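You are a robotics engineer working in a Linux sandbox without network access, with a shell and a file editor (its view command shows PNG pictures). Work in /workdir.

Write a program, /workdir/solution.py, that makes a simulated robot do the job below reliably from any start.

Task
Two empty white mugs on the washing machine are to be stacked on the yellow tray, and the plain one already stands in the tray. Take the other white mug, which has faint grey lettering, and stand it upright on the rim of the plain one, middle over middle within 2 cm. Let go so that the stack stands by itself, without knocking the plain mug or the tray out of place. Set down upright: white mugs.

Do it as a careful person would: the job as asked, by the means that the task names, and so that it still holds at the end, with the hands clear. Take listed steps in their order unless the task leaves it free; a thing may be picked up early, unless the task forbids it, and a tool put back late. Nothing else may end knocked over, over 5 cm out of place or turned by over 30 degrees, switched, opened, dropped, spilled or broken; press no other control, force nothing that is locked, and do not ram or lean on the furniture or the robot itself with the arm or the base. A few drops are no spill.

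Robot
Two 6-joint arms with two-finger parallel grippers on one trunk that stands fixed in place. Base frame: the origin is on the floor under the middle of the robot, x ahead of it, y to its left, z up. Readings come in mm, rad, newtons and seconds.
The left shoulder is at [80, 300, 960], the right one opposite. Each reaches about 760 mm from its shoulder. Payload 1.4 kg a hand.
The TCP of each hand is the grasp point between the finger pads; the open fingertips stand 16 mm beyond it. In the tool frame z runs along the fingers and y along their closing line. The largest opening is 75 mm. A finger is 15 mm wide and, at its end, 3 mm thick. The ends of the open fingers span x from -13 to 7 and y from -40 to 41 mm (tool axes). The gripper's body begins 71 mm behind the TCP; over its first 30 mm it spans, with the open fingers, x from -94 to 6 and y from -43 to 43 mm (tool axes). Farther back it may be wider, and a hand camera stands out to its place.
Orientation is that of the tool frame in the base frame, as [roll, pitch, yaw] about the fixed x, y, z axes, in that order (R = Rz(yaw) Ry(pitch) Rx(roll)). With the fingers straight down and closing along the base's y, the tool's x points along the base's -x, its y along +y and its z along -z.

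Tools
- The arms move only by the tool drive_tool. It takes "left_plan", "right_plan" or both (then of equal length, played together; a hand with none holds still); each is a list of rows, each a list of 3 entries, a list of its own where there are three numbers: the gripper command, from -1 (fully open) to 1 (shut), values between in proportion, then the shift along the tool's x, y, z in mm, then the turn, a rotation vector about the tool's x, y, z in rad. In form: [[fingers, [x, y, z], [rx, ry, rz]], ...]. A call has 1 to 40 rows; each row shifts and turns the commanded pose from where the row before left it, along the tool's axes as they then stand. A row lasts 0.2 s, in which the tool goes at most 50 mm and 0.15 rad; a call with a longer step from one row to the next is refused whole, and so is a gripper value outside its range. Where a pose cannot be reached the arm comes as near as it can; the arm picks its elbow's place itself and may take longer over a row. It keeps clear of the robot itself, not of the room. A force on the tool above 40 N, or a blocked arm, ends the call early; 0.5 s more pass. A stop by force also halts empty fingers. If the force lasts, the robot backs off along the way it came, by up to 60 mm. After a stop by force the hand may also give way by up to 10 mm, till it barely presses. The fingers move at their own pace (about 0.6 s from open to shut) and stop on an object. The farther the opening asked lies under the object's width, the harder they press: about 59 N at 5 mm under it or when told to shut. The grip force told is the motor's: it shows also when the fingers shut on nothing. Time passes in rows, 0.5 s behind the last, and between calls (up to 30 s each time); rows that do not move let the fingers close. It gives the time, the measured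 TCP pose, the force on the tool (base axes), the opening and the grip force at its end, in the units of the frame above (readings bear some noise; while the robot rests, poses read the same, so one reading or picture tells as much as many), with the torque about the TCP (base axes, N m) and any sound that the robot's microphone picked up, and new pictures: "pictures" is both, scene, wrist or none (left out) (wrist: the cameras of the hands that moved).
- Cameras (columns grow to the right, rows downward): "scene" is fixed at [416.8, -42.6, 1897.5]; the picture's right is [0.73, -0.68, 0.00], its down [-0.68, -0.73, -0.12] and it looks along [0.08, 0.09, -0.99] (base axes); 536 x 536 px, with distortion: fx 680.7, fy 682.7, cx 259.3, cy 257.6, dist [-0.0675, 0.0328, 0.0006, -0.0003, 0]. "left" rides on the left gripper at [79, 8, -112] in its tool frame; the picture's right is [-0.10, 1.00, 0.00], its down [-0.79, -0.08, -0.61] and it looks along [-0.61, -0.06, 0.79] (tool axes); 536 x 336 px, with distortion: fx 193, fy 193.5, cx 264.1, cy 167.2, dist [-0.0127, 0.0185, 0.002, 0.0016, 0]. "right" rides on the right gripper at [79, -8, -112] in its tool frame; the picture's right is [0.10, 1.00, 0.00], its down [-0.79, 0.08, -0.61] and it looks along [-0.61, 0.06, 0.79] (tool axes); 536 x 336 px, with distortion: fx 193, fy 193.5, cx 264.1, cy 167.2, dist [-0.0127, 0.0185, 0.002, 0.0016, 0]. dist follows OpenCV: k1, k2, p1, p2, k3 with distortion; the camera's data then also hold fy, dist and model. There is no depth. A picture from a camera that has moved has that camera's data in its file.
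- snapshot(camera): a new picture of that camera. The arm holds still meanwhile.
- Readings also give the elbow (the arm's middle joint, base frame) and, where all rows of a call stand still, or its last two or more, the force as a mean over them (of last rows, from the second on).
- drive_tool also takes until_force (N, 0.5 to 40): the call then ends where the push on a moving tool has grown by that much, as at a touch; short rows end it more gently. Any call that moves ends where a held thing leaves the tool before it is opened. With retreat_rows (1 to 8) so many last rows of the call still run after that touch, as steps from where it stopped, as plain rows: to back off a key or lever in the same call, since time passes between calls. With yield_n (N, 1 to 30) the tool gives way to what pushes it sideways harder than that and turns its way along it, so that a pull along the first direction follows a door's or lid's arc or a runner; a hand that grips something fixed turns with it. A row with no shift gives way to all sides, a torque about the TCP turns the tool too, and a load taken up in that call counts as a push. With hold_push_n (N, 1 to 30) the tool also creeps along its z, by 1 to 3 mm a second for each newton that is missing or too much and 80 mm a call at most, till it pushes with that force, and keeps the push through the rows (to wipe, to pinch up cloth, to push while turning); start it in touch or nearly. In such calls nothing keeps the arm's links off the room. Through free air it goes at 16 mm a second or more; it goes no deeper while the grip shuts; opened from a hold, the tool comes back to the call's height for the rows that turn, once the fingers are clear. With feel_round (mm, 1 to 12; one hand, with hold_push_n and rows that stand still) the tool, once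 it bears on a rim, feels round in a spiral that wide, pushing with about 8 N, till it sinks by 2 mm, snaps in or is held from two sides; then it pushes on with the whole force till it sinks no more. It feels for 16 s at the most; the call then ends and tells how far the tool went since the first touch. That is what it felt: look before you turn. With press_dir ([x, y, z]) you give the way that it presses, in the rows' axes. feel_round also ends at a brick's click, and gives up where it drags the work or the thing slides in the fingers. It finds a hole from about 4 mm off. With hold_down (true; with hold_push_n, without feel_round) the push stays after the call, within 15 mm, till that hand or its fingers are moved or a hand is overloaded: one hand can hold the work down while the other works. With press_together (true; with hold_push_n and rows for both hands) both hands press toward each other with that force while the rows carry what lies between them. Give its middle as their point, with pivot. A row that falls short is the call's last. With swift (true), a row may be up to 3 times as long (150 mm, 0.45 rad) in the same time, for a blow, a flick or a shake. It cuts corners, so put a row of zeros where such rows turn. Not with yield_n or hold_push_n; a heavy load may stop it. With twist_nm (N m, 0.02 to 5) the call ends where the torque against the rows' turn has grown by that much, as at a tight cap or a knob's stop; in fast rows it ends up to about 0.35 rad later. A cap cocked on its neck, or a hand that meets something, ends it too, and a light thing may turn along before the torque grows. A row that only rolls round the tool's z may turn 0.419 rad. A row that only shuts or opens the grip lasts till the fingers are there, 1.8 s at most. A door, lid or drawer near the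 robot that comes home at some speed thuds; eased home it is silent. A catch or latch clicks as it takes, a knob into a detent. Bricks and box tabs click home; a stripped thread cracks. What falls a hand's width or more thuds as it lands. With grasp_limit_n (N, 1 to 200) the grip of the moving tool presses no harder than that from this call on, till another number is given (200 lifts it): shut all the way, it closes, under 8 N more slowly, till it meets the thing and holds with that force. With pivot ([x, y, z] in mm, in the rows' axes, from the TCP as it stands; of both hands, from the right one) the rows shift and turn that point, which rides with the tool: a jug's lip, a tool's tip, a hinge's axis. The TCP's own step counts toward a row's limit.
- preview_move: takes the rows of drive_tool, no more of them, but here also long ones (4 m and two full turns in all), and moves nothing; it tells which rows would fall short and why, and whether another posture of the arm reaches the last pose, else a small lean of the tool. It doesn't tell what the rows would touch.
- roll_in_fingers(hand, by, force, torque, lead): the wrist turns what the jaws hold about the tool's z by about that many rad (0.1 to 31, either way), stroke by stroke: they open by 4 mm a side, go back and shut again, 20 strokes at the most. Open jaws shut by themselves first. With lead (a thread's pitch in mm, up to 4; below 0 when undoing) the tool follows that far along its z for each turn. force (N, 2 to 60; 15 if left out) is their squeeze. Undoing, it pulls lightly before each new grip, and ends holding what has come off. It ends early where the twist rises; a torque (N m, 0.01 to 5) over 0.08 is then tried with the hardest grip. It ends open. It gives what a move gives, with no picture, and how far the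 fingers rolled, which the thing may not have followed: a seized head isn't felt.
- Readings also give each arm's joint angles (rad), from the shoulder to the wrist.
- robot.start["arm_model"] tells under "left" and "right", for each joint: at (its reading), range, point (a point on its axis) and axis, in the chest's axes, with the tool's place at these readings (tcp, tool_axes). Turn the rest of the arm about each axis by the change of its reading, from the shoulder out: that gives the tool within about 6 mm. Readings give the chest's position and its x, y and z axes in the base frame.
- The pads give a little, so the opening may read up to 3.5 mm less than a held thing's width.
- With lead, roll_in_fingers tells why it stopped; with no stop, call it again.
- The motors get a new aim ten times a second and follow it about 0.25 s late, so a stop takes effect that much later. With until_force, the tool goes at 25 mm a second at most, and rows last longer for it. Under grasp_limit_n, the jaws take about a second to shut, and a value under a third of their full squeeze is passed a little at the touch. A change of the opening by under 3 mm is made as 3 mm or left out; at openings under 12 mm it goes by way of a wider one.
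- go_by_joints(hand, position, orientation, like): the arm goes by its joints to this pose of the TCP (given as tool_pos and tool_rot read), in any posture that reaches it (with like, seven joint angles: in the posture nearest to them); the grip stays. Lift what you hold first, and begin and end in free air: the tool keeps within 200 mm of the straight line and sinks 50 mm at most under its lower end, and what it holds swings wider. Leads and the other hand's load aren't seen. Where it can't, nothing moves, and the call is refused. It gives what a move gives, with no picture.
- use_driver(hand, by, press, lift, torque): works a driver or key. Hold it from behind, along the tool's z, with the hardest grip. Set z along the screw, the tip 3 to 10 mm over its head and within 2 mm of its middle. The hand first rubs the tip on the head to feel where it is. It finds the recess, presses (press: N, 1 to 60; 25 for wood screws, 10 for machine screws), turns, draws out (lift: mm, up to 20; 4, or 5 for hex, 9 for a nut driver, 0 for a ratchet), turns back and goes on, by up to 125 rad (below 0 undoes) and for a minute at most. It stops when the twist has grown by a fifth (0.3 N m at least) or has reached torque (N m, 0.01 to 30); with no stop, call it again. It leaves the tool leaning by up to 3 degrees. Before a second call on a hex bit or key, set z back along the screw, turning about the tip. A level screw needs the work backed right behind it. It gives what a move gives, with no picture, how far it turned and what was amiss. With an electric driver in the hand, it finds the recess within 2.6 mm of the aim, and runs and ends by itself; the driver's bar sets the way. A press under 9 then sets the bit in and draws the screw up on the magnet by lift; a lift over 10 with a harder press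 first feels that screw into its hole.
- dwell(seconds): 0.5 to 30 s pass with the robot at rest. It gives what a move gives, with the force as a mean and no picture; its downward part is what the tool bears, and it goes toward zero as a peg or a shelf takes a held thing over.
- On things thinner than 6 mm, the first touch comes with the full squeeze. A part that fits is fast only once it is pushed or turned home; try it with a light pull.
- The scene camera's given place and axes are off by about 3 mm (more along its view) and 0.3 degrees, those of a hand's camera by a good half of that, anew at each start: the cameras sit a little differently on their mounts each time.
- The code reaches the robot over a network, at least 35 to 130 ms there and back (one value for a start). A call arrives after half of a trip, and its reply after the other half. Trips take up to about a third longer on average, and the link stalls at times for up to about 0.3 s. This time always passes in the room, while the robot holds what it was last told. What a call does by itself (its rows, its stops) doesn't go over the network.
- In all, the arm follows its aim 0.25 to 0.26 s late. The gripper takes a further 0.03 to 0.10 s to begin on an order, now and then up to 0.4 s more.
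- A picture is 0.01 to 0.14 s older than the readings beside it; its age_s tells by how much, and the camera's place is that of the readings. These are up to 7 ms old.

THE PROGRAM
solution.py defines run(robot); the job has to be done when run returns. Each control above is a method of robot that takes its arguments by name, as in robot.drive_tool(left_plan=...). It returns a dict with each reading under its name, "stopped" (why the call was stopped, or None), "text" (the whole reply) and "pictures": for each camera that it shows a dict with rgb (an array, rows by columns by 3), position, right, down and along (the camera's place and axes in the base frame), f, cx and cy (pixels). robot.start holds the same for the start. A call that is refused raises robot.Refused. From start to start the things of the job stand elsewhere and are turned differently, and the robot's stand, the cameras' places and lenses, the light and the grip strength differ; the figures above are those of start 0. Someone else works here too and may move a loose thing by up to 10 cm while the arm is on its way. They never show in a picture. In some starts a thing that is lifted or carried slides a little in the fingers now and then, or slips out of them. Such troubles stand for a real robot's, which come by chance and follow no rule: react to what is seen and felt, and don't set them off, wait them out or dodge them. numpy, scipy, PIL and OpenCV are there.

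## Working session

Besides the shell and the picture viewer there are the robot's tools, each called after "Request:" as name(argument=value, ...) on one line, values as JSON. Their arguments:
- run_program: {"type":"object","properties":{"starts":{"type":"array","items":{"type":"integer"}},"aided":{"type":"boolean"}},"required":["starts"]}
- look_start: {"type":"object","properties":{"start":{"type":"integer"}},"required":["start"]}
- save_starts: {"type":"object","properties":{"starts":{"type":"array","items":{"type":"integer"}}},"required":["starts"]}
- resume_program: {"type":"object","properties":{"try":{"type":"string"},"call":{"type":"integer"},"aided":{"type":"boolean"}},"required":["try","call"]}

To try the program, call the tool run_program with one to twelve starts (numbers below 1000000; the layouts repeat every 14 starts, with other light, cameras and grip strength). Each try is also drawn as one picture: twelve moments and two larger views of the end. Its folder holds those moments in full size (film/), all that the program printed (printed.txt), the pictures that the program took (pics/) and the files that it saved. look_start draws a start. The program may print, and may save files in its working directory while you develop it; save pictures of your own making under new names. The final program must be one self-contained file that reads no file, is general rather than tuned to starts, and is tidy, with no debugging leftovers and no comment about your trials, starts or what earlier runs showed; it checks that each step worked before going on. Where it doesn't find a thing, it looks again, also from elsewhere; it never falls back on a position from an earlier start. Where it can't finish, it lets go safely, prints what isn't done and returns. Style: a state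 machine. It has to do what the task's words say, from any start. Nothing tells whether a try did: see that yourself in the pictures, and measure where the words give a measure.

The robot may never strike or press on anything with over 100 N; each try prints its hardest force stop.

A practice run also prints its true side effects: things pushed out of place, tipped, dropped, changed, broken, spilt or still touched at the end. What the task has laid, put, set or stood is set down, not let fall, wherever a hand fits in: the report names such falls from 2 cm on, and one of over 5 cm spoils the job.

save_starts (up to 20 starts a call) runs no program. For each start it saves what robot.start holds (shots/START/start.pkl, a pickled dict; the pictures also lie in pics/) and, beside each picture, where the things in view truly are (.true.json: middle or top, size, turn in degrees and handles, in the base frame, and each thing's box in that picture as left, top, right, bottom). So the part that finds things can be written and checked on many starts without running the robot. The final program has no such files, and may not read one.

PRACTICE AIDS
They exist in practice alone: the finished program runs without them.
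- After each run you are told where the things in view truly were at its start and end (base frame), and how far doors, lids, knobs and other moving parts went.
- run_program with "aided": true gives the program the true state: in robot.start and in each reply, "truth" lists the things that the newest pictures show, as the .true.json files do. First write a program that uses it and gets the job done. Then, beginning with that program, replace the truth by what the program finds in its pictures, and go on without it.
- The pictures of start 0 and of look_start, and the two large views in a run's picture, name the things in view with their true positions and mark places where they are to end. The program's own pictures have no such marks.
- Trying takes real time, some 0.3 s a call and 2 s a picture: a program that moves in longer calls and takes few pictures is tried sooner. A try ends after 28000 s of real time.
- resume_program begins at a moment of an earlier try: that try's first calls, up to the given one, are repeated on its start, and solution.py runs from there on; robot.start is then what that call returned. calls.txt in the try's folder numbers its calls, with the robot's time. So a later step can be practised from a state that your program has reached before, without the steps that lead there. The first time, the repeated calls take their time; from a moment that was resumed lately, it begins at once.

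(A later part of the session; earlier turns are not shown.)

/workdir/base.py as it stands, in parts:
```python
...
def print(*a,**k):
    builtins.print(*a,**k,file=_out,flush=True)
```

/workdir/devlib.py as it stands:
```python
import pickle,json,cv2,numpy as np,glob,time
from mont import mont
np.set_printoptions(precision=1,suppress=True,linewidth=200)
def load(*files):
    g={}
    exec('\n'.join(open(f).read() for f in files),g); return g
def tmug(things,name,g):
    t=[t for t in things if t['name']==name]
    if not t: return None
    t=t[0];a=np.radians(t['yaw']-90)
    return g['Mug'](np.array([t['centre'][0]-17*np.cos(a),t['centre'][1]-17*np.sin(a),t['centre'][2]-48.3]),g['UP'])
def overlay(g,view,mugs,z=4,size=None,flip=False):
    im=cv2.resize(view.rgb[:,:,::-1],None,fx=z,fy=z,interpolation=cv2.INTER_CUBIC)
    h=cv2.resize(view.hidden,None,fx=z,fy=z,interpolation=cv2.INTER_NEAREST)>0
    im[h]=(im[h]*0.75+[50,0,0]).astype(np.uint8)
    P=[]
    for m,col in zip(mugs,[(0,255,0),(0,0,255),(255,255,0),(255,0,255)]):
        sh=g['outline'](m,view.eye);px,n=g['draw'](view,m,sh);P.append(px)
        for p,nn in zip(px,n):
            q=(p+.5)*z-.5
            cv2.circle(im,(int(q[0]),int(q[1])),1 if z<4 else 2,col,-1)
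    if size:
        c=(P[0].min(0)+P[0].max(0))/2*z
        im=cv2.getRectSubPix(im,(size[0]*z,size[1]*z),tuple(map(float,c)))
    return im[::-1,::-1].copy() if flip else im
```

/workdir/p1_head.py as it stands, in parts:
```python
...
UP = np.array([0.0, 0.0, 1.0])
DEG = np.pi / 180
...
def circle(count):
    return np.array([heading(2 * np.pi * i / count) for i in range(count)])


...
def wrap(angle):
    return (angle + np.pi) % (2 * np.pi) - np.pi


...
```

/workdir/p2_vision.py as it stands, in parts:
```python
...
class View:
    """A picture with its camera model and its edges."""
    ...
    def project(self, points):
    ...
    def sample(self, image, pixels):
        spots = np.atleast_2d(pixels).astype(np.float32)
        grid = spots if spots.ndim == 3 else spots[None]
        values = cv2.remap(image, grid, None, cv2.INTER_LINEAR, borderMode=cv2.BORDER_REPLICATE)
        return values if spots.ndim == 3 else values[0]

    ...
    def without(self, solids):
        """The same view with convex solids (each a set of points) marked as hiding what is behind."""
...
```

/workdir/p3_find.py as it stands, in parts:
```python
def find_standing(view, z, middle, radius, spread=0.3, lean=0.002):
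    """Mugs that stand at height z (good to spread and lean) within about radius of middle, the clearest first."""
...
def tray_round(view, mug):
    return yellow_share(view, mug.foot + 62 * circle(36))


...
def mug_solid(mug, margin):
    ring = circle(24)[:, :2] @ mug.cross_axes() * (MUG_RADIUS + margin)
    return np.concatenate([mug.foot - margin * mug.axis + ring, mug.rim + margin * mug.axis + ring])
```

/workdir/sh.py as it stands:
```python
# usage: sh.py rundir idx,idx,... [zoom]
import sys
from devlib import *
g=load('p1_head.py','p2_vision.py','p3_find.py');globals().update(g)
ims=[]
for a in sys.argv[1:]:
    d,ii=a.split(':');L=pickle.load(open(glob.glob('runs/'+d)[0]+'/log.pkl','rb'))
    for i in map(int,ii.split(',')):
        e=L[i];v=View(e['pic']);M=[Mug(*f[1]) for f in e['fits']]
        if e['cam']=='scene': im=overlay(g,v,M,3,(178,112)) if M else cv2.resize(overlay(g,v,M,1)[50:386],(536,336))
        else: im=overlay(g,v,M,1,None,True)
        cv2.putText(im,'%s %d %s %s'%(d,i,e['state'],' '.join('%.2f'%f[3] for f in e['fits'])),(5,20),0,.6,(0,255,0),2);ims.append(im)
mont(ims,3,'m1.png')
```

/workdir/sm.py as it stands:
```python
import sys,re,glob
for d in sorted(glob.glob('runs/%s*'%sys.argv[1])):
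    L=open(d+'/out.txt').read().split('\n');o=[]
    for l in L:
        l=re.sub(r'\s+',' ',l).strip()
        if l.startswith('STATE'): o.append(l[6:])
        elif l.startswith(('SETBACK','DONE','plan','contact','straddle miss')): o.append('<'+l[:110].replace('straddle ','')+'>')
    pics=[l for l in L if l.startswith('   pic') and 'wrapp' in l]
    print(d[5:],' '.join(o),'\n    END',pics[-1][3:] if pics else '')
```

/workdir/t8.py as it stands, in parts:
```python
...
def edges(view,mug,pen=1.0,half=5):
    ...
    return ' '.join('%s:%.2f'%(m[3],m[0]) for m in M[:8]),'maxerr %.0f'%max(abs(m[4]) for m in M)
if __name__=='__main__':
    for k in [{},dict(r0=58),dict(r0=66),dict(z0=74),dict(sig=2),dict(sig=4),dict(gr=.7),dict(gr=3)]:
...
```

```bash
cd /workdir; python3 sm.py 009; for s in 1 4; do echo == $s; grep -B9 -A6 SETBACK runs/009_start$s/out.txt | cut -c1-140; done
```

```text
009_start0 clear_view survey plan <plan handle -3 [604.1 129.7 951. ] left 1 [ 33. -34.4 -13.3]> approach straddle <miss [ 2.6 -0.8 0.1] bias [ 5.4 17.4 -25.7] [-5.3 1.7]> pinch lift carry align lower <contact gap 0.2> release withdraw survey inspect <DONE 3.4301914425330864> 
    END pic 14 scene  wrapp [604 132 951] yaw 25 tilt 0 plain [600 130 854] yaw 0 tilt 0
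009_start1 clear_view survey plan <plan handle -6 [ 479.5 -122.4 850. ] right -1 [56. 5.3 17.9]> approach <SETBACK the mug is no longer where it was seen> withdraw survey plan <plan handle -9 [ 538.4 -121. 850. ] right -1 [56. 9.2 16. ]> approach straddle <miss [-0.8 -0.2 0.4] bias [2.2 6.4 4.3] [2.6 1.6]> pinch lift carry align lower release withdraw survey plan <plan handle 123 [501.3 81.6 951. ] left 1 [ 39. -27.5 -51.6]> approach straddle <miss [ 1.7 -0.5 0.5] bias [-1.1 -4.3 -3. ] [-1.1 -2. ]> pinch lift carry align lower <contact gap -1.1> release withdraw survey inspect <DONE 0.6866591798152091> 
    END pic 27 scene  wrapp [502 80 951] yaw -14 tilt 0 plain [500 80 854] yaw 0 tilt 0
009_start3 clear_view survey plan <plan handle -3 [562.9 131.1 951. ] left 1 [ 39. -21.3 -24.2]> approach straddle <miss [ 0.9 -0.6 -2. ] bias [ 12.4 9.2 -16.3] [-3.1 1.9]> pinch lift carry align lower <contact gap -2.3> release withdraw survey inspect <DONE 3.187431347774779> 
    END pic 14 scene  wrapp [553 132 951] yaw -2 tilt 0 plain [550 130 854] yaw 0 tilt 0
009_start4 clear_view survey plan <plan handle 3 [500.3 133.2 951. ] left 1 [ 56. -19.4 4.1]> approach straddle <SETBACK the mug moved as the fingers came down> withdraw survey plan <plan handle 6 [500.4 133.2 951. ] left 1 [ 56. -13.9 4.1]> approach straddle <miss [0. 1.1 1. ] bias [ 1.3 -2. 1.9] [ 2.6 -1.1]> pinch lift carry align lower <contact gap -0.7> release withdraw survey inspect <DONE 1.9130582304645145> 
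    END pic 17 scene  wrapp [500 132 951] yaw 24 tilt 0 plain [500 130 854] yaw 0 tilt 0
009_start5 clear_view survey plan <plan handle 3 [497.4 136.2 951. ] left 1 [ 46. -34.2 -25.6]> approach straddle <SETBACK the mug moved as the fingers came down> withdraw survey plan <plan handle 0 [497.4 136.1 951. ] left 1 [ 36. -29. -15.6]> approach straddle <miss [-0.5 1.4 0.2] bias [-5.9 4.5 6. ] [ 2.4 -1.6]> pinch lift <SETBACK the mug slid too far in the fingers as it was lifted> put_back align lower release withdraw survey plan <plan handle 27 [533.1 -68.8 850. ] right -1 [56. 22.9 21.7]> approach straddle <miss [ 0.9 1.3 -1.8] bias [-4.8 -1.2 -8.5] [-2. -1.8]> pinch lift carry align lower release withdraw survey plan <plan handle 27 [497.4 136.2 951. ] left 1 [ 46. -3.9 -25.6]> approach straddle <miss [-0.3 0.9 1.6] bias [-3.2 1.4 5.5] [ 2.4 -0.9]> pinch lift carry align lower <contact gap -1.3> release withdraw survey inspect <DONE 0.36620721749201485> 
    END pic 37 scene  wrapp [500 131 951] yaw 5 tilt 0 plain [500 130 854] yaw 0 tilt 0
== 1
   pic 0 scene  wrapp [467 -225 850] yaw 0 tilt 0 plain [500 80 854] yaw 0 tilt 0
   survey [503.2  82.3 850. ] [ 468.9 -221.8  850. ]
STATE plan
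   plan handle -6 [ 479.5 -122.4  850. ] right -1 [56.   5.3 17.9]
STATE approach
   mv r 8.5 [ 433.9 -263.3 1007.4] lag [-1.3  0.9 -2. ] [-0.1  0.3 -0.2] F [ 1.1 -1.   2.4] w 44.1 slack 147  
   pic 1 right  wrapp [520 -198 850] yaw 0 tilt 0 plain [500 80 854] yaw 0 tilt 0
   fit hand [ 501.2 -201.8  871.3] d [32.3 20.  21.3] lean [-9.3 -4.7] match 0.29 seen 1.00
   fit hand [ 510.6 -201.9  841.5] d [41.7 19.9 -8.5] lean [3.8 2.1] match 0.59 seen 1.00
SETBACK the mug is no longer where it was seen
STATE withdraw
   mv r 12.6 [ 386.  -266.8 1007.2] lag [-3.3 -1.1 -0.2] [-0.1  0.3 -0.1] F [ 3.6 -0.9  1.5] w 44.1 slack 178  
   mv r 14.0 [ 303.9 -330.  1004.3] lag [ 2.8 -0.5  0.5] [0.  0.1 0.2] F [-3.2 -0.2 -1.6] w 44.1 slack 159  
STATE survey
   pic 2 scene  wrapp [548 -183 850] yaw 0 tilt 0 plain [500 80 854] yaw 0 tilt 0
   survey [503.2  82.3 850. ] [ 549.2 -180.   850. ]
== 4
STATE approach
   mv l 8.7 [ 354.3  -85.1 1000.8] lag [ 2.  -0.4  0.1] [ 0.1 -0.2 -0.1] F [3.8 0.  3.6] w 44.1 slack 47  
   pic 1 left  wrapp [382 -141 850] yaw 0 tilt 0 plain [500 130 854] yaw 0 tilt 0
   fit hand [ 377.  -135.4  847.7] d [-5.6  2.9 -2.3] lean [ 2.7 -1.7] match 0.64 seen 1.00
STATE straddle
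   mv l 10.7 [ 387.4 -103.   976.3] lag [ 0.5  0.4 -3.4] [-0.2  0.7 -0.2] F [-7.8  0.7 -2.8] w 44.1 slack 24  
   pic 2 left  wrapp [430 -115 850] yaw 1 tilt 0 plain [500 130 854] yaw 0 tilt 0
   fit hand [ 383.1 -127.7  857.7] d [6.  7.7 9.9] lean [3.  1.5] match 0.10 seen 0.97
   fit hand [ 428.9 -110.2  846.6] d [51.8 25.2 -1.1] lean [ 3.1 -1.2] match 0.45 seen 1.00
SETBACK the mug moved as the fingers came down
STATE withdraw
   mv l 14.3 [342. -87. 997.] lag [-0.5 -1.5  6.4] [ 0.2 -0.8  0.2] F [-0.2  0.9 -0.8] w 44.1 slack 39  
   mv l 17.4 [ 306.9  331.2 1008.8] lag [ 2.6 -3.1  2.7] [-0.2 -0.1 -0.2] F [-1.3 -0.7 -2.7] w 44.1 slack 156  
STATE survey
   pic 3 scene  wrapp [430 -115 850] yaw 1 tilt 0 plain [500 130 854] yaw 0 tilt 0
   survey [501.4 133.8 850. ] [ 431.1 -112.4  850. ]
```

```bash
cd /workdir; grep -B8 -A3 SETBACK runs/009_start5/out.txt | cut -c1-140; sed -n '/STATE put_back/,/STATE withdraw/p' runs/009_start5/out.txt | cut -c1-125
```

```text
   mv l 8.9 [ 444.5  -88.6 1003.8] lag [0.5 0.2 0.3] [ 0.6 -0.3 -0.2] F [0.9 0.4 1.4] w 43.9 slack 48  
   pic 1 left  wrapp [463 -152 850] yaw 0 tilt 0 plain [500 130 854] yaw 0 tilt 0
   fit hand [ 459.8 -143.4  842.4] d [ 0.1  1.8 -7.6] lean [ 2.4 -2. ] match 0.57 seen 0.87
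STATE straddle
   mv l 10.8 [ 478.  -114.9  976.4] lag [ 0.1  2.6 -4.1] [0.3 0.3 0.1] F [-14.   -0.4  -4.4] w 43.9 slack 18  
   pic 2 left  wrapp [546 -150 850] yaw 0 tilt 0 plain [500 130 854] yaw 0 tilt 0
   fit hand [ 461.3 -147.6  849.6] d [ 1.5 -4.1  7.1] lean [ 3.3 -2.8] match 0.14 seen 0.84
   fit hand [ 486.7 -119.   860.7] d [27.  24.5 18.2] lean [ 7.4 -3. ] match 0.28 seen 0.88
SETBACK the mug moved as the fingers came down
STATE withdraw
   mv l 14.2 [439.4 -85.3 991. ] lag [-0.8 -0.6  6.3] [ 0.2 -1.1  0.3] F [5.6 0.5 1.1] w 43.9 slack 48  
   mv l 17.6 [ 311.   330.4 1008.9] lag [-1.8 -0.8  2.3] [-0.4 -0.2 -0.2] F [ 0.2 -0.2 -1.3] w 43.9 slack 156  
--
   pic 8 left  wrapp [545 -149 851] yaw -2 tilt 0 plain [500 130 854] yaw 0 tilt 0
   fit hand [ 545.8 -143.2  843.6] d [-3.   4.5  1.6] lean [ 2.9 -3.2] match 0.48 seen 0.84
   held [ -5.  -37.6   9.7] [ 0.5 -1. ] depth 10.3
STATE lift
   mv l 34.8 [ 556.7 -100.2  969.2] lag [ 6.4 -3.  33.3] [-0.6 -4.8 -0.1] F [ 5.8 -0.1 -1.9] w 1.7 slack 8  
   pic 9 left  wrapp [540 -138 863] yaw 25 tilt 7 plain [500 130 854] yaw 0 tilt 0
   fit hand [ 532.7 -131.6  861.7] d [  4.   -7.6 -20.4] lean [ 8.  -4.6] match 0.49 seen 0.75
   held [ 10.8 -39.6 -10.3] [4.7 0.8] depth -9.9
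SETBACK the mug slid too far in the fingers as it was lifted
STATE put_back
   mv l 36.8 [ 559.  -108.9  980. ] lag [ 9.9 -2.3 44.8] [-0.3 -7.1  0.1] F [ 0.5  0.2 -4.5] w 1.2 slack 14  
STATE align
STATE put_back
   mv l 36.8 [ 559.  -108.9  980. ] lag [ 9.9 -2.3 44.8] [-0.3 -7.1  0.1] F [ 0.5  0.2 -4.5] w 1.2 slack 14  
STATE align
   pic 10 left  wrapp [545 -147 875] yaw 24 tilt 4 plain [500 130 854] yaw 0 tilt 0
   fit hand [ 543.8 -140.1  870.6] d [ 2.   3.7 -1.6] lean [ 3.3 -4.5] match 0.48 seen 0.75
   held [ 10.6 -38.8 -12. ] [ 4.6 -1.1] depth -10.3
   pic 11 scene  wrapp [545 -147 875] yaw 24 tilt 4 plain [500 130 854] yaw 0 tilt 0
STATE lower
   mv l 38.6 [ 561.2 -110.5  976.1] lag [10.9 -2.2 45.7] [-1.  -7.4  0.3] F [ 1.2 -0.  -3.9] w 1.2 slack 21  
   lost 0.0 gap 24.2
   mv l 39.6 [ 561.6 -111.7  976.4] lag [10.8 -1.4 42.4] [-1.2 -7.   0.2] F [ 8.8 -0.4 -0.4] w 1.2 slack 23  
   lost 3.3 gap 24.5
   mv l 40.6 [ 561.5 -111.1  972.4] lag [11.1 -0.9 43.4] [-1.3 -6.9  0.1] F [ 8.6 -0.7 -1.5] w 1.2 slack 23  
   lost 0.0 gap 20.5
   mv l 41.5 [ 561.7 -111.4  971.4] lag [11.2 -0.4 41.4] [-0.9 -6.7  0.2] F [ 7.3 -0.4 -1. ] w 1.2 slack 23  
   lost 2.0 gap 19.5
   mv l 42.5 [ 561.9 -111.3  971.3] lag [11.1 -0.1 38.5] [-0.7 -6.6  0.1] F [ 3.3 -0.  -2.1] w 1.2 slack 24  
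   lost 4.9 gap 19.4
   mv l 43.5 [ 562.7 -111.4  970.7] lag [10.3 -0.2 36.1] [-0.6 -6.2  0.1] F [ 5.7 -0.4 -1. ] w 1.2 slack 25  
   lost 7.3 gap 18.8
   mv l 44.4 [ 562.2 -110.8  965.9] lag [10.4 -0.5 37.9] [-0.7 -6.1  0.2] F [ 1.6 -0.4 -3.9] w 1.2 slack 25  
   lost 0.0 gap 14.0
   mv l 45.4 [ 561.8 -111.1  965.8] lag [10.5 -0.3 35. ] [-0.7 -6.1  0.2] F [ 4.3  0.3 -1.3] w 1.2 slack 26  
   lost 2.9 gap 13.9
   mv l 46.4 [ 561.1 -110.3  962.1] lag [11.7 -0.2 35.7] [-0.6 -6.3  0.2] F [ 5.4 -0.8 -1.7] w 1.2 slack 27  
   lost 0.0 gap 10.2
   mv l 47.4 [ 562.9 -111.   962.9] lag [11.  -0.8 31.9] [-0.7 -6.   0.2] F [12.  -0.8 -0.2] w 1.2 slack 28  
   lost 3.8 gap 11.0
   mv l 48.3 [ 561.4 -110.5  955.2] lag [11.8 -0.8 36.6] [-0.7 -6.2  0.3] F [ 4.3 -1.  -2.4] w 1.2 slack 28  
   lost 0.0 gap 3.3
   mv l 49.3 [ 561.4 -110.9  955.2] lag [12.4 -0.4 33.6] [-0.7 -6.2  0.3] F [ 0.5  0.  -2.9] w 1.2 slack 29  
   lost 3.0 gap 3.3
   mv l 50.3 [ 561.8 -111.   955.4] lag [12.6 -0.3 30.4] [-0.6 -6.3  0.4] F [-0.1  1.1 -2. ] w 1.2 slack 30  
   lost 6.2 gap 3.5
   mv l 51.2 [ 562.3 -111.3  955. ] lag [12.2 -0.2 27.8] [-0.6 -6.   0.5] F [-1.5 -0.4 -2.2] w 1.2 slack 31  
   lost 8.8 gap 3.1
   mv l 52.2 [ 564.1 -111.5  953.1] lag [10.3 -1.2 26.7] [-0.5 -5.1  0.4] F [12.  -0.4 -0.1] w 1.2 slack 32  
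   lost 9.9 gap 1.2
STATE release
   mv l 53.8 [ 568.3 -116.6  960.8] lag [ 3.8  0.1 19. ] [-0.3 -2.8  0.3] F [-0.7 -0.2 -1.6] w 44.2 slack 32  
STATE withdraw
```

```bash
cd /workdir; sed -n '/STATE put_back/,$p' runs/009_start5/out.txt | sed -n '/STATE withdraw/,/STATE approach/p' | head -9 | cut -c1-125;  sed -n '1,/STATE put_back/p' runs/009_start5/out.txt | grep '   mv' | tail -9 | cut -c1-125; cat > lo.py <<'E'
import sys,re,glob
for d in sorted(glob.glob('runs/%s*'%sys.argv[1])):
    row=None
    for l in open(d+'/out.txt'):
        if l.startswith('STATE'):
            if row: print(d[5:],' '.join(row))
            row=[] if 'lower' in l else None
        elif row is not None:
            if l.startswith('   mv'):
                b=re.findall(r'\[([^\]]*)\]',l);z=float(b[1].split()[2]);dr=-float(b[2].split()[1])
            elif l.startswith('   lost'):
                w=l.split();row.append('%.0f:%.0f/%.1f(%.0f)'%(float(w[3]),z,dr,float(w[1])))
E
python3 lo.py 009; python3 sh.py 009_start1:0,2,13,14 009_start5:7,8,9,10,11 >/dev/null; grep -n 'scene' runs/009_start1/out.txt | cut -c1-100
```

```text
STATE withdraw
   mv l 55.5 [ 530.2  -93.5 1013.6] lag [-1.4 -1.8  8.4] [-0.1 -1.2  0.3] F [6.3 0.2 0.6] w 44.2 slack 58  
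   mv l 59.1 [ 312.8  329.3 1015.1] lag [-4.1 -0.8 -1.8] [-0.4  0.5 -0.5] F [3.8 0.1 1.2] w 44.2 slack 155  
STATE survey
   pic 12 scene  wrapp [550 -154 850] yaw 24 tilt 0 plain [500 130 854] yaw 0 tilt 0
   survey [498.3 136.8 850. ] [ 546.8 -147.6  850. ]
STATE plan
   plan handle 27 [533.1 -68.8 850. ] right -1 [56.  22.9 21.7]
STATE approach
   mv l 14.2 [439.4 -85.3 991. ] lag [-0.8 -0.6  6.3] [ 0.2 -1.1  0.3] F [5.6 0.5 1.1] w 43.9 slack 48  
   mv l 17.6 [ 311.   330.4 1008.9] lag [-1.8 -0.8  2.3] [-0.4 -0.2 -0.2] F [ 0.2 -0.2 -1.3] w 43.9 slack 156  
   mv l 22.7 [ 522.8  -88.7 1014. ] lag [ 0.4 -1.2  1.8] [ 0.3 -0.4 -0.2] F [ 5.  -0.1  1.7] w 43.9 slack 37  
   mv l 24.9 [ 554.8 -110.2  981.9] lag [ 0.6  1.1 -1.6] [-0.  -0.2 -0. ] F [-8.3 -0.2 -2.3] w 43.9 slack 5  
   mv l 27.3 [ 566.1 -110.4  943. ] lag [ 0.6  0.5 -8.6] [-0.1  0.6 -0.3] F [-0.1 -0.6  1.6] w 43.9 slack 10  
   mv l 28.5 [ 565.6 -111.   932.3] lag [ 0.6  0.7 -4.8] [-0.2  0.5 -0. ] F [-16.6  -0.5  -2.5] w 43.9 slack 9  
   mv l 30.1 [ 572.7 -117.8  932.6] lag [ 0.9  0.5 -6.1] [-0.2  0.3 -0.1] F [-9.5  0.3  0.1] w 43.9 slack 3  
   mv l 32.1 [ 573.  -118.   930.6] lag [ 0.5  0.5 -4.1] [-0.2  0.3  0.3] F [-4.6 -0.  -0.1] w 8.9 slack 3  
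   mv l 34.8 [ 556.7 -100.2  969.2] lag [ 6.4 -3.  33.3] [-0.6 -4.8 -0.1] F [ 5.8 -0.1 -1.9] w 1.7 slack 8  
009_start0 16:36/6.4(0) 14:35/6.2(0) 12:34/6.0(0) 8:35/5.9(0) 8:32/5.7(3) 6:32/5.5(0) 4:30/5.5(1) 2:29/5.2(2) 2:26/4.5(5) 2:23/3.9(8) 1:21/3.2(11)
009_start1 22:10/2.8(0) 21:9/2.7(2) 19:7/2.8(3) 16:8/2.9(0) 12:8/3.0(0) 8:9/3.2(0) 4:11/3.4(0) 2:10/2.9(0) 1:7/2.2(3) 1:4/1.5(6) 1:1/0.8(8) 1:-1/0.0(11)
009_start1 27:20/4.1(-10) 28:16/3.4(-6) 23:18/3.5(0) 20:18/3.7(0) 17:18/4.1(0) 6:26/4.7(0) 3:26/4.8(0) 0:26/4.9(0) -0:23/4.3(3) -0:20/3.7(6) -0:18/3.0(8) -1:15/2.6(11)
009_start3 19:29/5.3(-11) 17:28/5.3(-10) 13:29/5.4(0) 8:31/5.4(0) 6:31/5.4(0) 2:32/5.4(0) 0:30/5.2(1) -0:28/5.1(4) 0:24/4.3(8) 0:21/3.6(10)
009_start4 16:18/4.2(0) 13:19/4.4(0) 10:19/4.5(0) 8:18/4.4(1) 3:19/4.2(0) 0:19/4.2(0) -1:18/4.1(1) -1:15/3.7(4) -2:12/3.2(7) -2:9/2.8(10)
009_start5 24:46/7.4(0) 24:42/7.0(3) 20:43/6.9(0) 20:41/6.7(2) 19:38/6.6(5) 19:36/6.2(7) 14:38/6.1(0) 14:35/6.1(3) 10:36/6.3(0) 11:32/6.0(4) 3:37/6.2(0) 3:34/6.2(3) 4:30/6.3(6) 3:28/6.0(9) 1:27/5.1(10)
009_start5 17:15/3.3(-12) 11:18/3.8(0) 6:21/4.2(0) 1:22/4.4(0) 1:20/3.9(3) 1:17/3.3(6) 1:14/2.7(8) 0:11/2.1(11)
009_start5 31:14/3.0(0) 31:11/3.1(3) 30:10/3.4(4) 19:18/4.1(0) 11:23/4.6(0) 10:20/4.6(2) 7:20/4.6(0) 4:20/4.5(0) 0:21/4.7(0) 0:18/4.2(3) 0:15/3.7(6) 0:12/3.1(9) -0:10/2.6(12)
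5:   pic 0 scene  wrapp [467 -225 850] yaw 0 tilt 0 plain [500 80 854] yaw 0 tilt 0
19:   pic 2 scene  wrapp [548 -183 850] yaw 0 tilt 0 plain [500 80 854] yaw 0 tilt 0
55:   pic 10 scene  wrapp [534 -123 908] yaw 5 tilt 0 plain [500 80 854] yaw 0 tilt 0
62:   pic 12 scene  wrapp [538 -124 876] yaw 5 tilt 0 plain [500 80 854] yaw 0 tilt 0
96:   pic 13 scene  wrapp [540 -123 850] yaw 5 tilt 0 plain [500 80 854] yaw 0 tilt 0
138:   pic 22 scene  wrapp [500 82 999] yaw -13 tilt 1 plain [500 80 854] yaw 0 tilt 0
146:   pic 24 scene  wrapp [498 81 979] yaw -14 tilt 0 plain [500 80 854] yaw 0 tilt 0
179:   pic 26 scene  wrapp [501 80 952] yaw -14 tilt 0 plain [500 80 854] yaw 0 tilt 0
189:   pic 27 scene  wrapp [502 80 951] yaw -14 tilt 0 plain [500 80 854] yaw 0 tilt 0
```

View /workdir/m1.png

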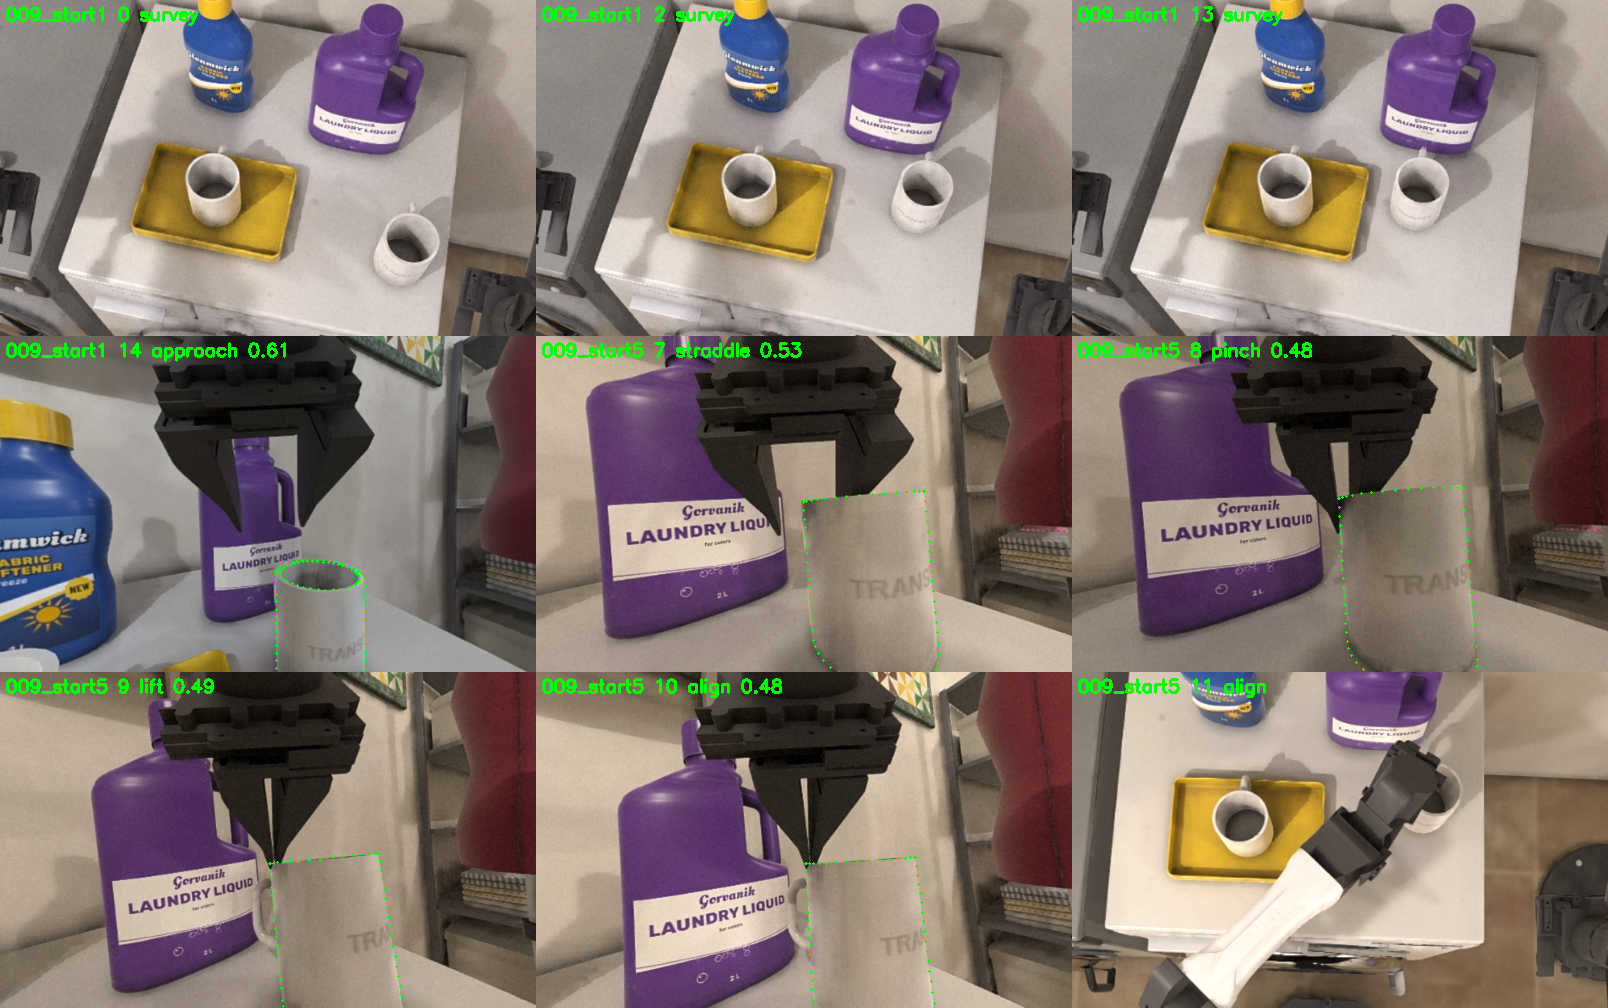

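```bash
cd /workdir; cat > t6.py <<'E'
from devlib import *
g=load('p1_head.py','p2_vision.py','p3_find.py');globals().update(g)
C=[]
for s in range(40):
    d=pickle.load(open(f'shots/{s}/start.pkl','rb'))
    v=View(d['pictures']['scene'])
    F=find_standing(v,850,np.array([520,0,0]),420)
    for f in F[:2]: C.append((s,d['pictures']['scene'],tuple(f),0,tray_round(v,f)>.4))
for d in sorted(glob.glob('runs/0*')):
    if d<'runs/006' or not glob.glob(d+'/log.pkl'): continue
    last=None
    for i,e in enumerate(pickle.load(open(d+'/log.pkl','rb'))):
        if e['cam']=='scene' and e['truth'] and e['state'] in('survey','trial'):
            t=[t for t in e['truth'] if 'wrapped' in t['name']]
            if not t or (last and np.hypot(*(np.array(last['centre'])-t[0]['centre'])[:2])<6): continue
            last=t[0];v=View(e['pic']);z=t[0]['centre'][2]-48
            F=[f for f in find_standing(v,z,np.array(t[0]['centre']),60)]
            if F: C.append((d[5:]+':%d'%i,e['pic'],tuple(F[0]),t[0]['yaw']-90,False))
pickle.dump(C,open('handles.pkl','wb'));print(len(C))
E
python3 t6.py
cat > t9.py <<'E'
from t7 import *
from t8 import edges
E=[edges(v,m)[1] for s,v,m,h,tr in V]
az=np.arange(120)*3*DEG;out=circle(120)
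def corner2(view,mug,r0=62,z0=68,sig=2.5,gr=2,dark=.45,tint=.14,er=5,mode=0,wr=60,wz=76,p=1):
    v=view.without([mug_solid(mug,3.0)])
    rel=view.smooth/np.median(view.sample(view.smooth,view.project(mug.rim+38*out)),axis=0)
    white=((rel.min(axis=2)>dark)&(np.ptp(rel,axis=2)<tint*rel.mean(axis=2))).astype(np.uint8)
    free=(v.hidden==0)
    if mode==0: free=free&(cv2.erode(white,np.ones((er,er)))>0)
    if mode==2: free=free&(cv2.erode((rel.max(axis=2)>.3).astype(np.uint8),np.ones((er,er)))>0)
    n=np.sqrt(view.energy+(gr*view.grain)**2)
    gx,gy=view.gx[...,0]/n*free,view.gy[...,0]/n*free
    a,b,c=(cv2.GaussianBlur(x.astype(np.float32),(0,0),sig) for x in(gx*gx,gx*gy,gy*gy))
    low=(a+c)/2-np.sqrt((a-c)**2/4+b*b)
    sc=view.sample(low,view.project(mug.foot+r0*out+z0*UP))+1e-4
    if mode: 
        w=np.mean([view.sample(white.astype(np.float32),view.project(mug.foot+r*out+z*UP)) for r,z in((52,82),(57,79),(62,74),(66,68),(69,60))],axis=0)
        sc=sc*(w+.05)**p
    return sc
def ev2(ep=1,**k):
    M=[]
    for (s,v,m,h,tr),e in zip(V,E):
        sc=corner2(v,m,**k)*e**ep;er=np.abs(wrap(az-h*DEG))
        M.append((sc[er<14*DEG].max()/sc[er>25*DEG].max(),str(s)+'T'*int(tr)))
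    M.sort()
    return ' '.join('%s:%.2f'%(m[1],m[0]) for m in M if 'T' not in m[1][-1])[:130],'| T:',' '.join('%.1f'%m[0] for m in M if m[1][-1]=='T')[:24]
if __name__=='__main__':
  for k in [{},dict(er=1),dict(er=3),dict(mode=1),dict(mode=1,tint=.25),dict(mode=1,tint=.25,p=2),dict(mode=2,tint=.25),dict(mode=2,tint=.25,ep=2),dict(mode=1,tint=.25,ep=2),dict(mode=2,tint=.25,ep=2,gr=3),dict(mode=2,tint=.25,ep=2,sig=3.5)]:
    print(k,*ev2(**k))
E
python3 t9.py
```

```text
118
{} 009_start1:13:0.85 009_start1:2:1.19 7:1.88 1:2.37 24:2.58 12:2.63 009_start1:0:2.78 10:2.79 27:2.87 38:3.04 31:3.67 009_start5:23 | T: 62.7 102.2 139.1 139.3 1
{'er': 1} 38:1.45 27:1.59 13:1.64 1:1.66 24:1.75 009_start1:0:1.76 007_start2:0:1.85 7:1.89 2:2.18 12:2.63 007_start2:9:2.64 10:2.79 21:3.02 | T: 113.4 168.0 183.8 188.5 
{'er': 3} 27:1.89 7:1.90 009_start1:13:1.90 009_start1:0:1.91 1:2.06 007_start2:0:2.23 24:2.38 13:2.47 12:2.63 2:2.78 10:2.79 009_start1:2:2 | T: 148.4 230.1 235.8 239.1 
{'mode': 1} 24:1.05 38:1.20 009_start1:0:1.29 13:1.40 1:1.40 27:1.52 007_start2:0:1.77 7:1.88 2:1.99 007_start2:9:2.13 30:2.13 12:2.63 19:2.69 | T: 13.0 15.7 18.4 21.1 24.2
{'mode': 1, 'tint': 0.25} 24:1.05 38:1.20 009_start1:0:1.29 13:1.40 1:1.40 27:1.52 007_start2:0:1.77 30:1.82 7:1.88 007_start2:9:1.91 2:1.99 12:2.63 19:2.68 | T: 13.7 14.8 18.4 21.1 24.4
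{'mode': 1, 'tint': 0.25, 'p': 2} 24:1.05 38:1.20 13:1.40 27:1.52 009_start1:0:1.54 1:1.71 007_start2:0:1.77 7:1.91 007_start2:9:1.91 2:1.99 30:2.33 12:2.63 19:2.68 | T: 47.6 62.0 85.6 97.6 99.1
{'mode': 2, 'tint': 0.25} 009_start1:0:1.29 1:1.40 13:1.49 27:1.52 007_start2:0:1.77 007_start2:9:1.91 7:1.91 2:2.24 24:2.44 12:2.63 19:2.68 30:2.69 21:2.77 | T: 13.7 14.8 18.4 21.1 24.4
{'mode': 2, 'tint': 0.25, 'ep': 2} 13:2.03 009_start1:0:2.23 7:2.32 1:2.80 27:2.92 007_start2:0:3.05 007_start2:9:3.07 10:3.69 009_start5:23:3.79 24:3.83 31:3.95 2:4 | T: 17.3 21.5 24.0 30.3 30.9
{'mode': 1, 'tint': 0.25, 'ep': 2} 24:1.51 13:1.90 009_start1:0:2.23 7:2.29 1:2.51 27:2.92 007_start2:0:3.05 007_start2:9:3.07 38:3.28 10:3.64 009_start5:23:3.79 2:3 | T: 17.3 21.5 24.0 30.3 30.9
{'mode': 2, 'tint': 0.25, 'ep': 2, 'gr': 3} 13:1.77 009_start1:0:1.78 1:2.10 7:2.31 27:2.88 007_start2:9:2.93 007_start2:0:3.00 10:3.97 24:4.13 2:4.16 31:4.31 009_start5:23:4 | T: 23.0 25.0 29.7 31.1 31.5
{'mode': 2, 'tint': 0.25, 'ep': 2, 'sig': 3.5} 009_start1:0:2.03 13:2.21 007_start2:9:2.25 31:2.42 1:2.56 007_start2:0:2.60 009_start5:23:2.81 27:3.20 7:3.41 24:3.53 10:3.69 12: | T: 14.4 24.2 32.9 35.0 39.1
```

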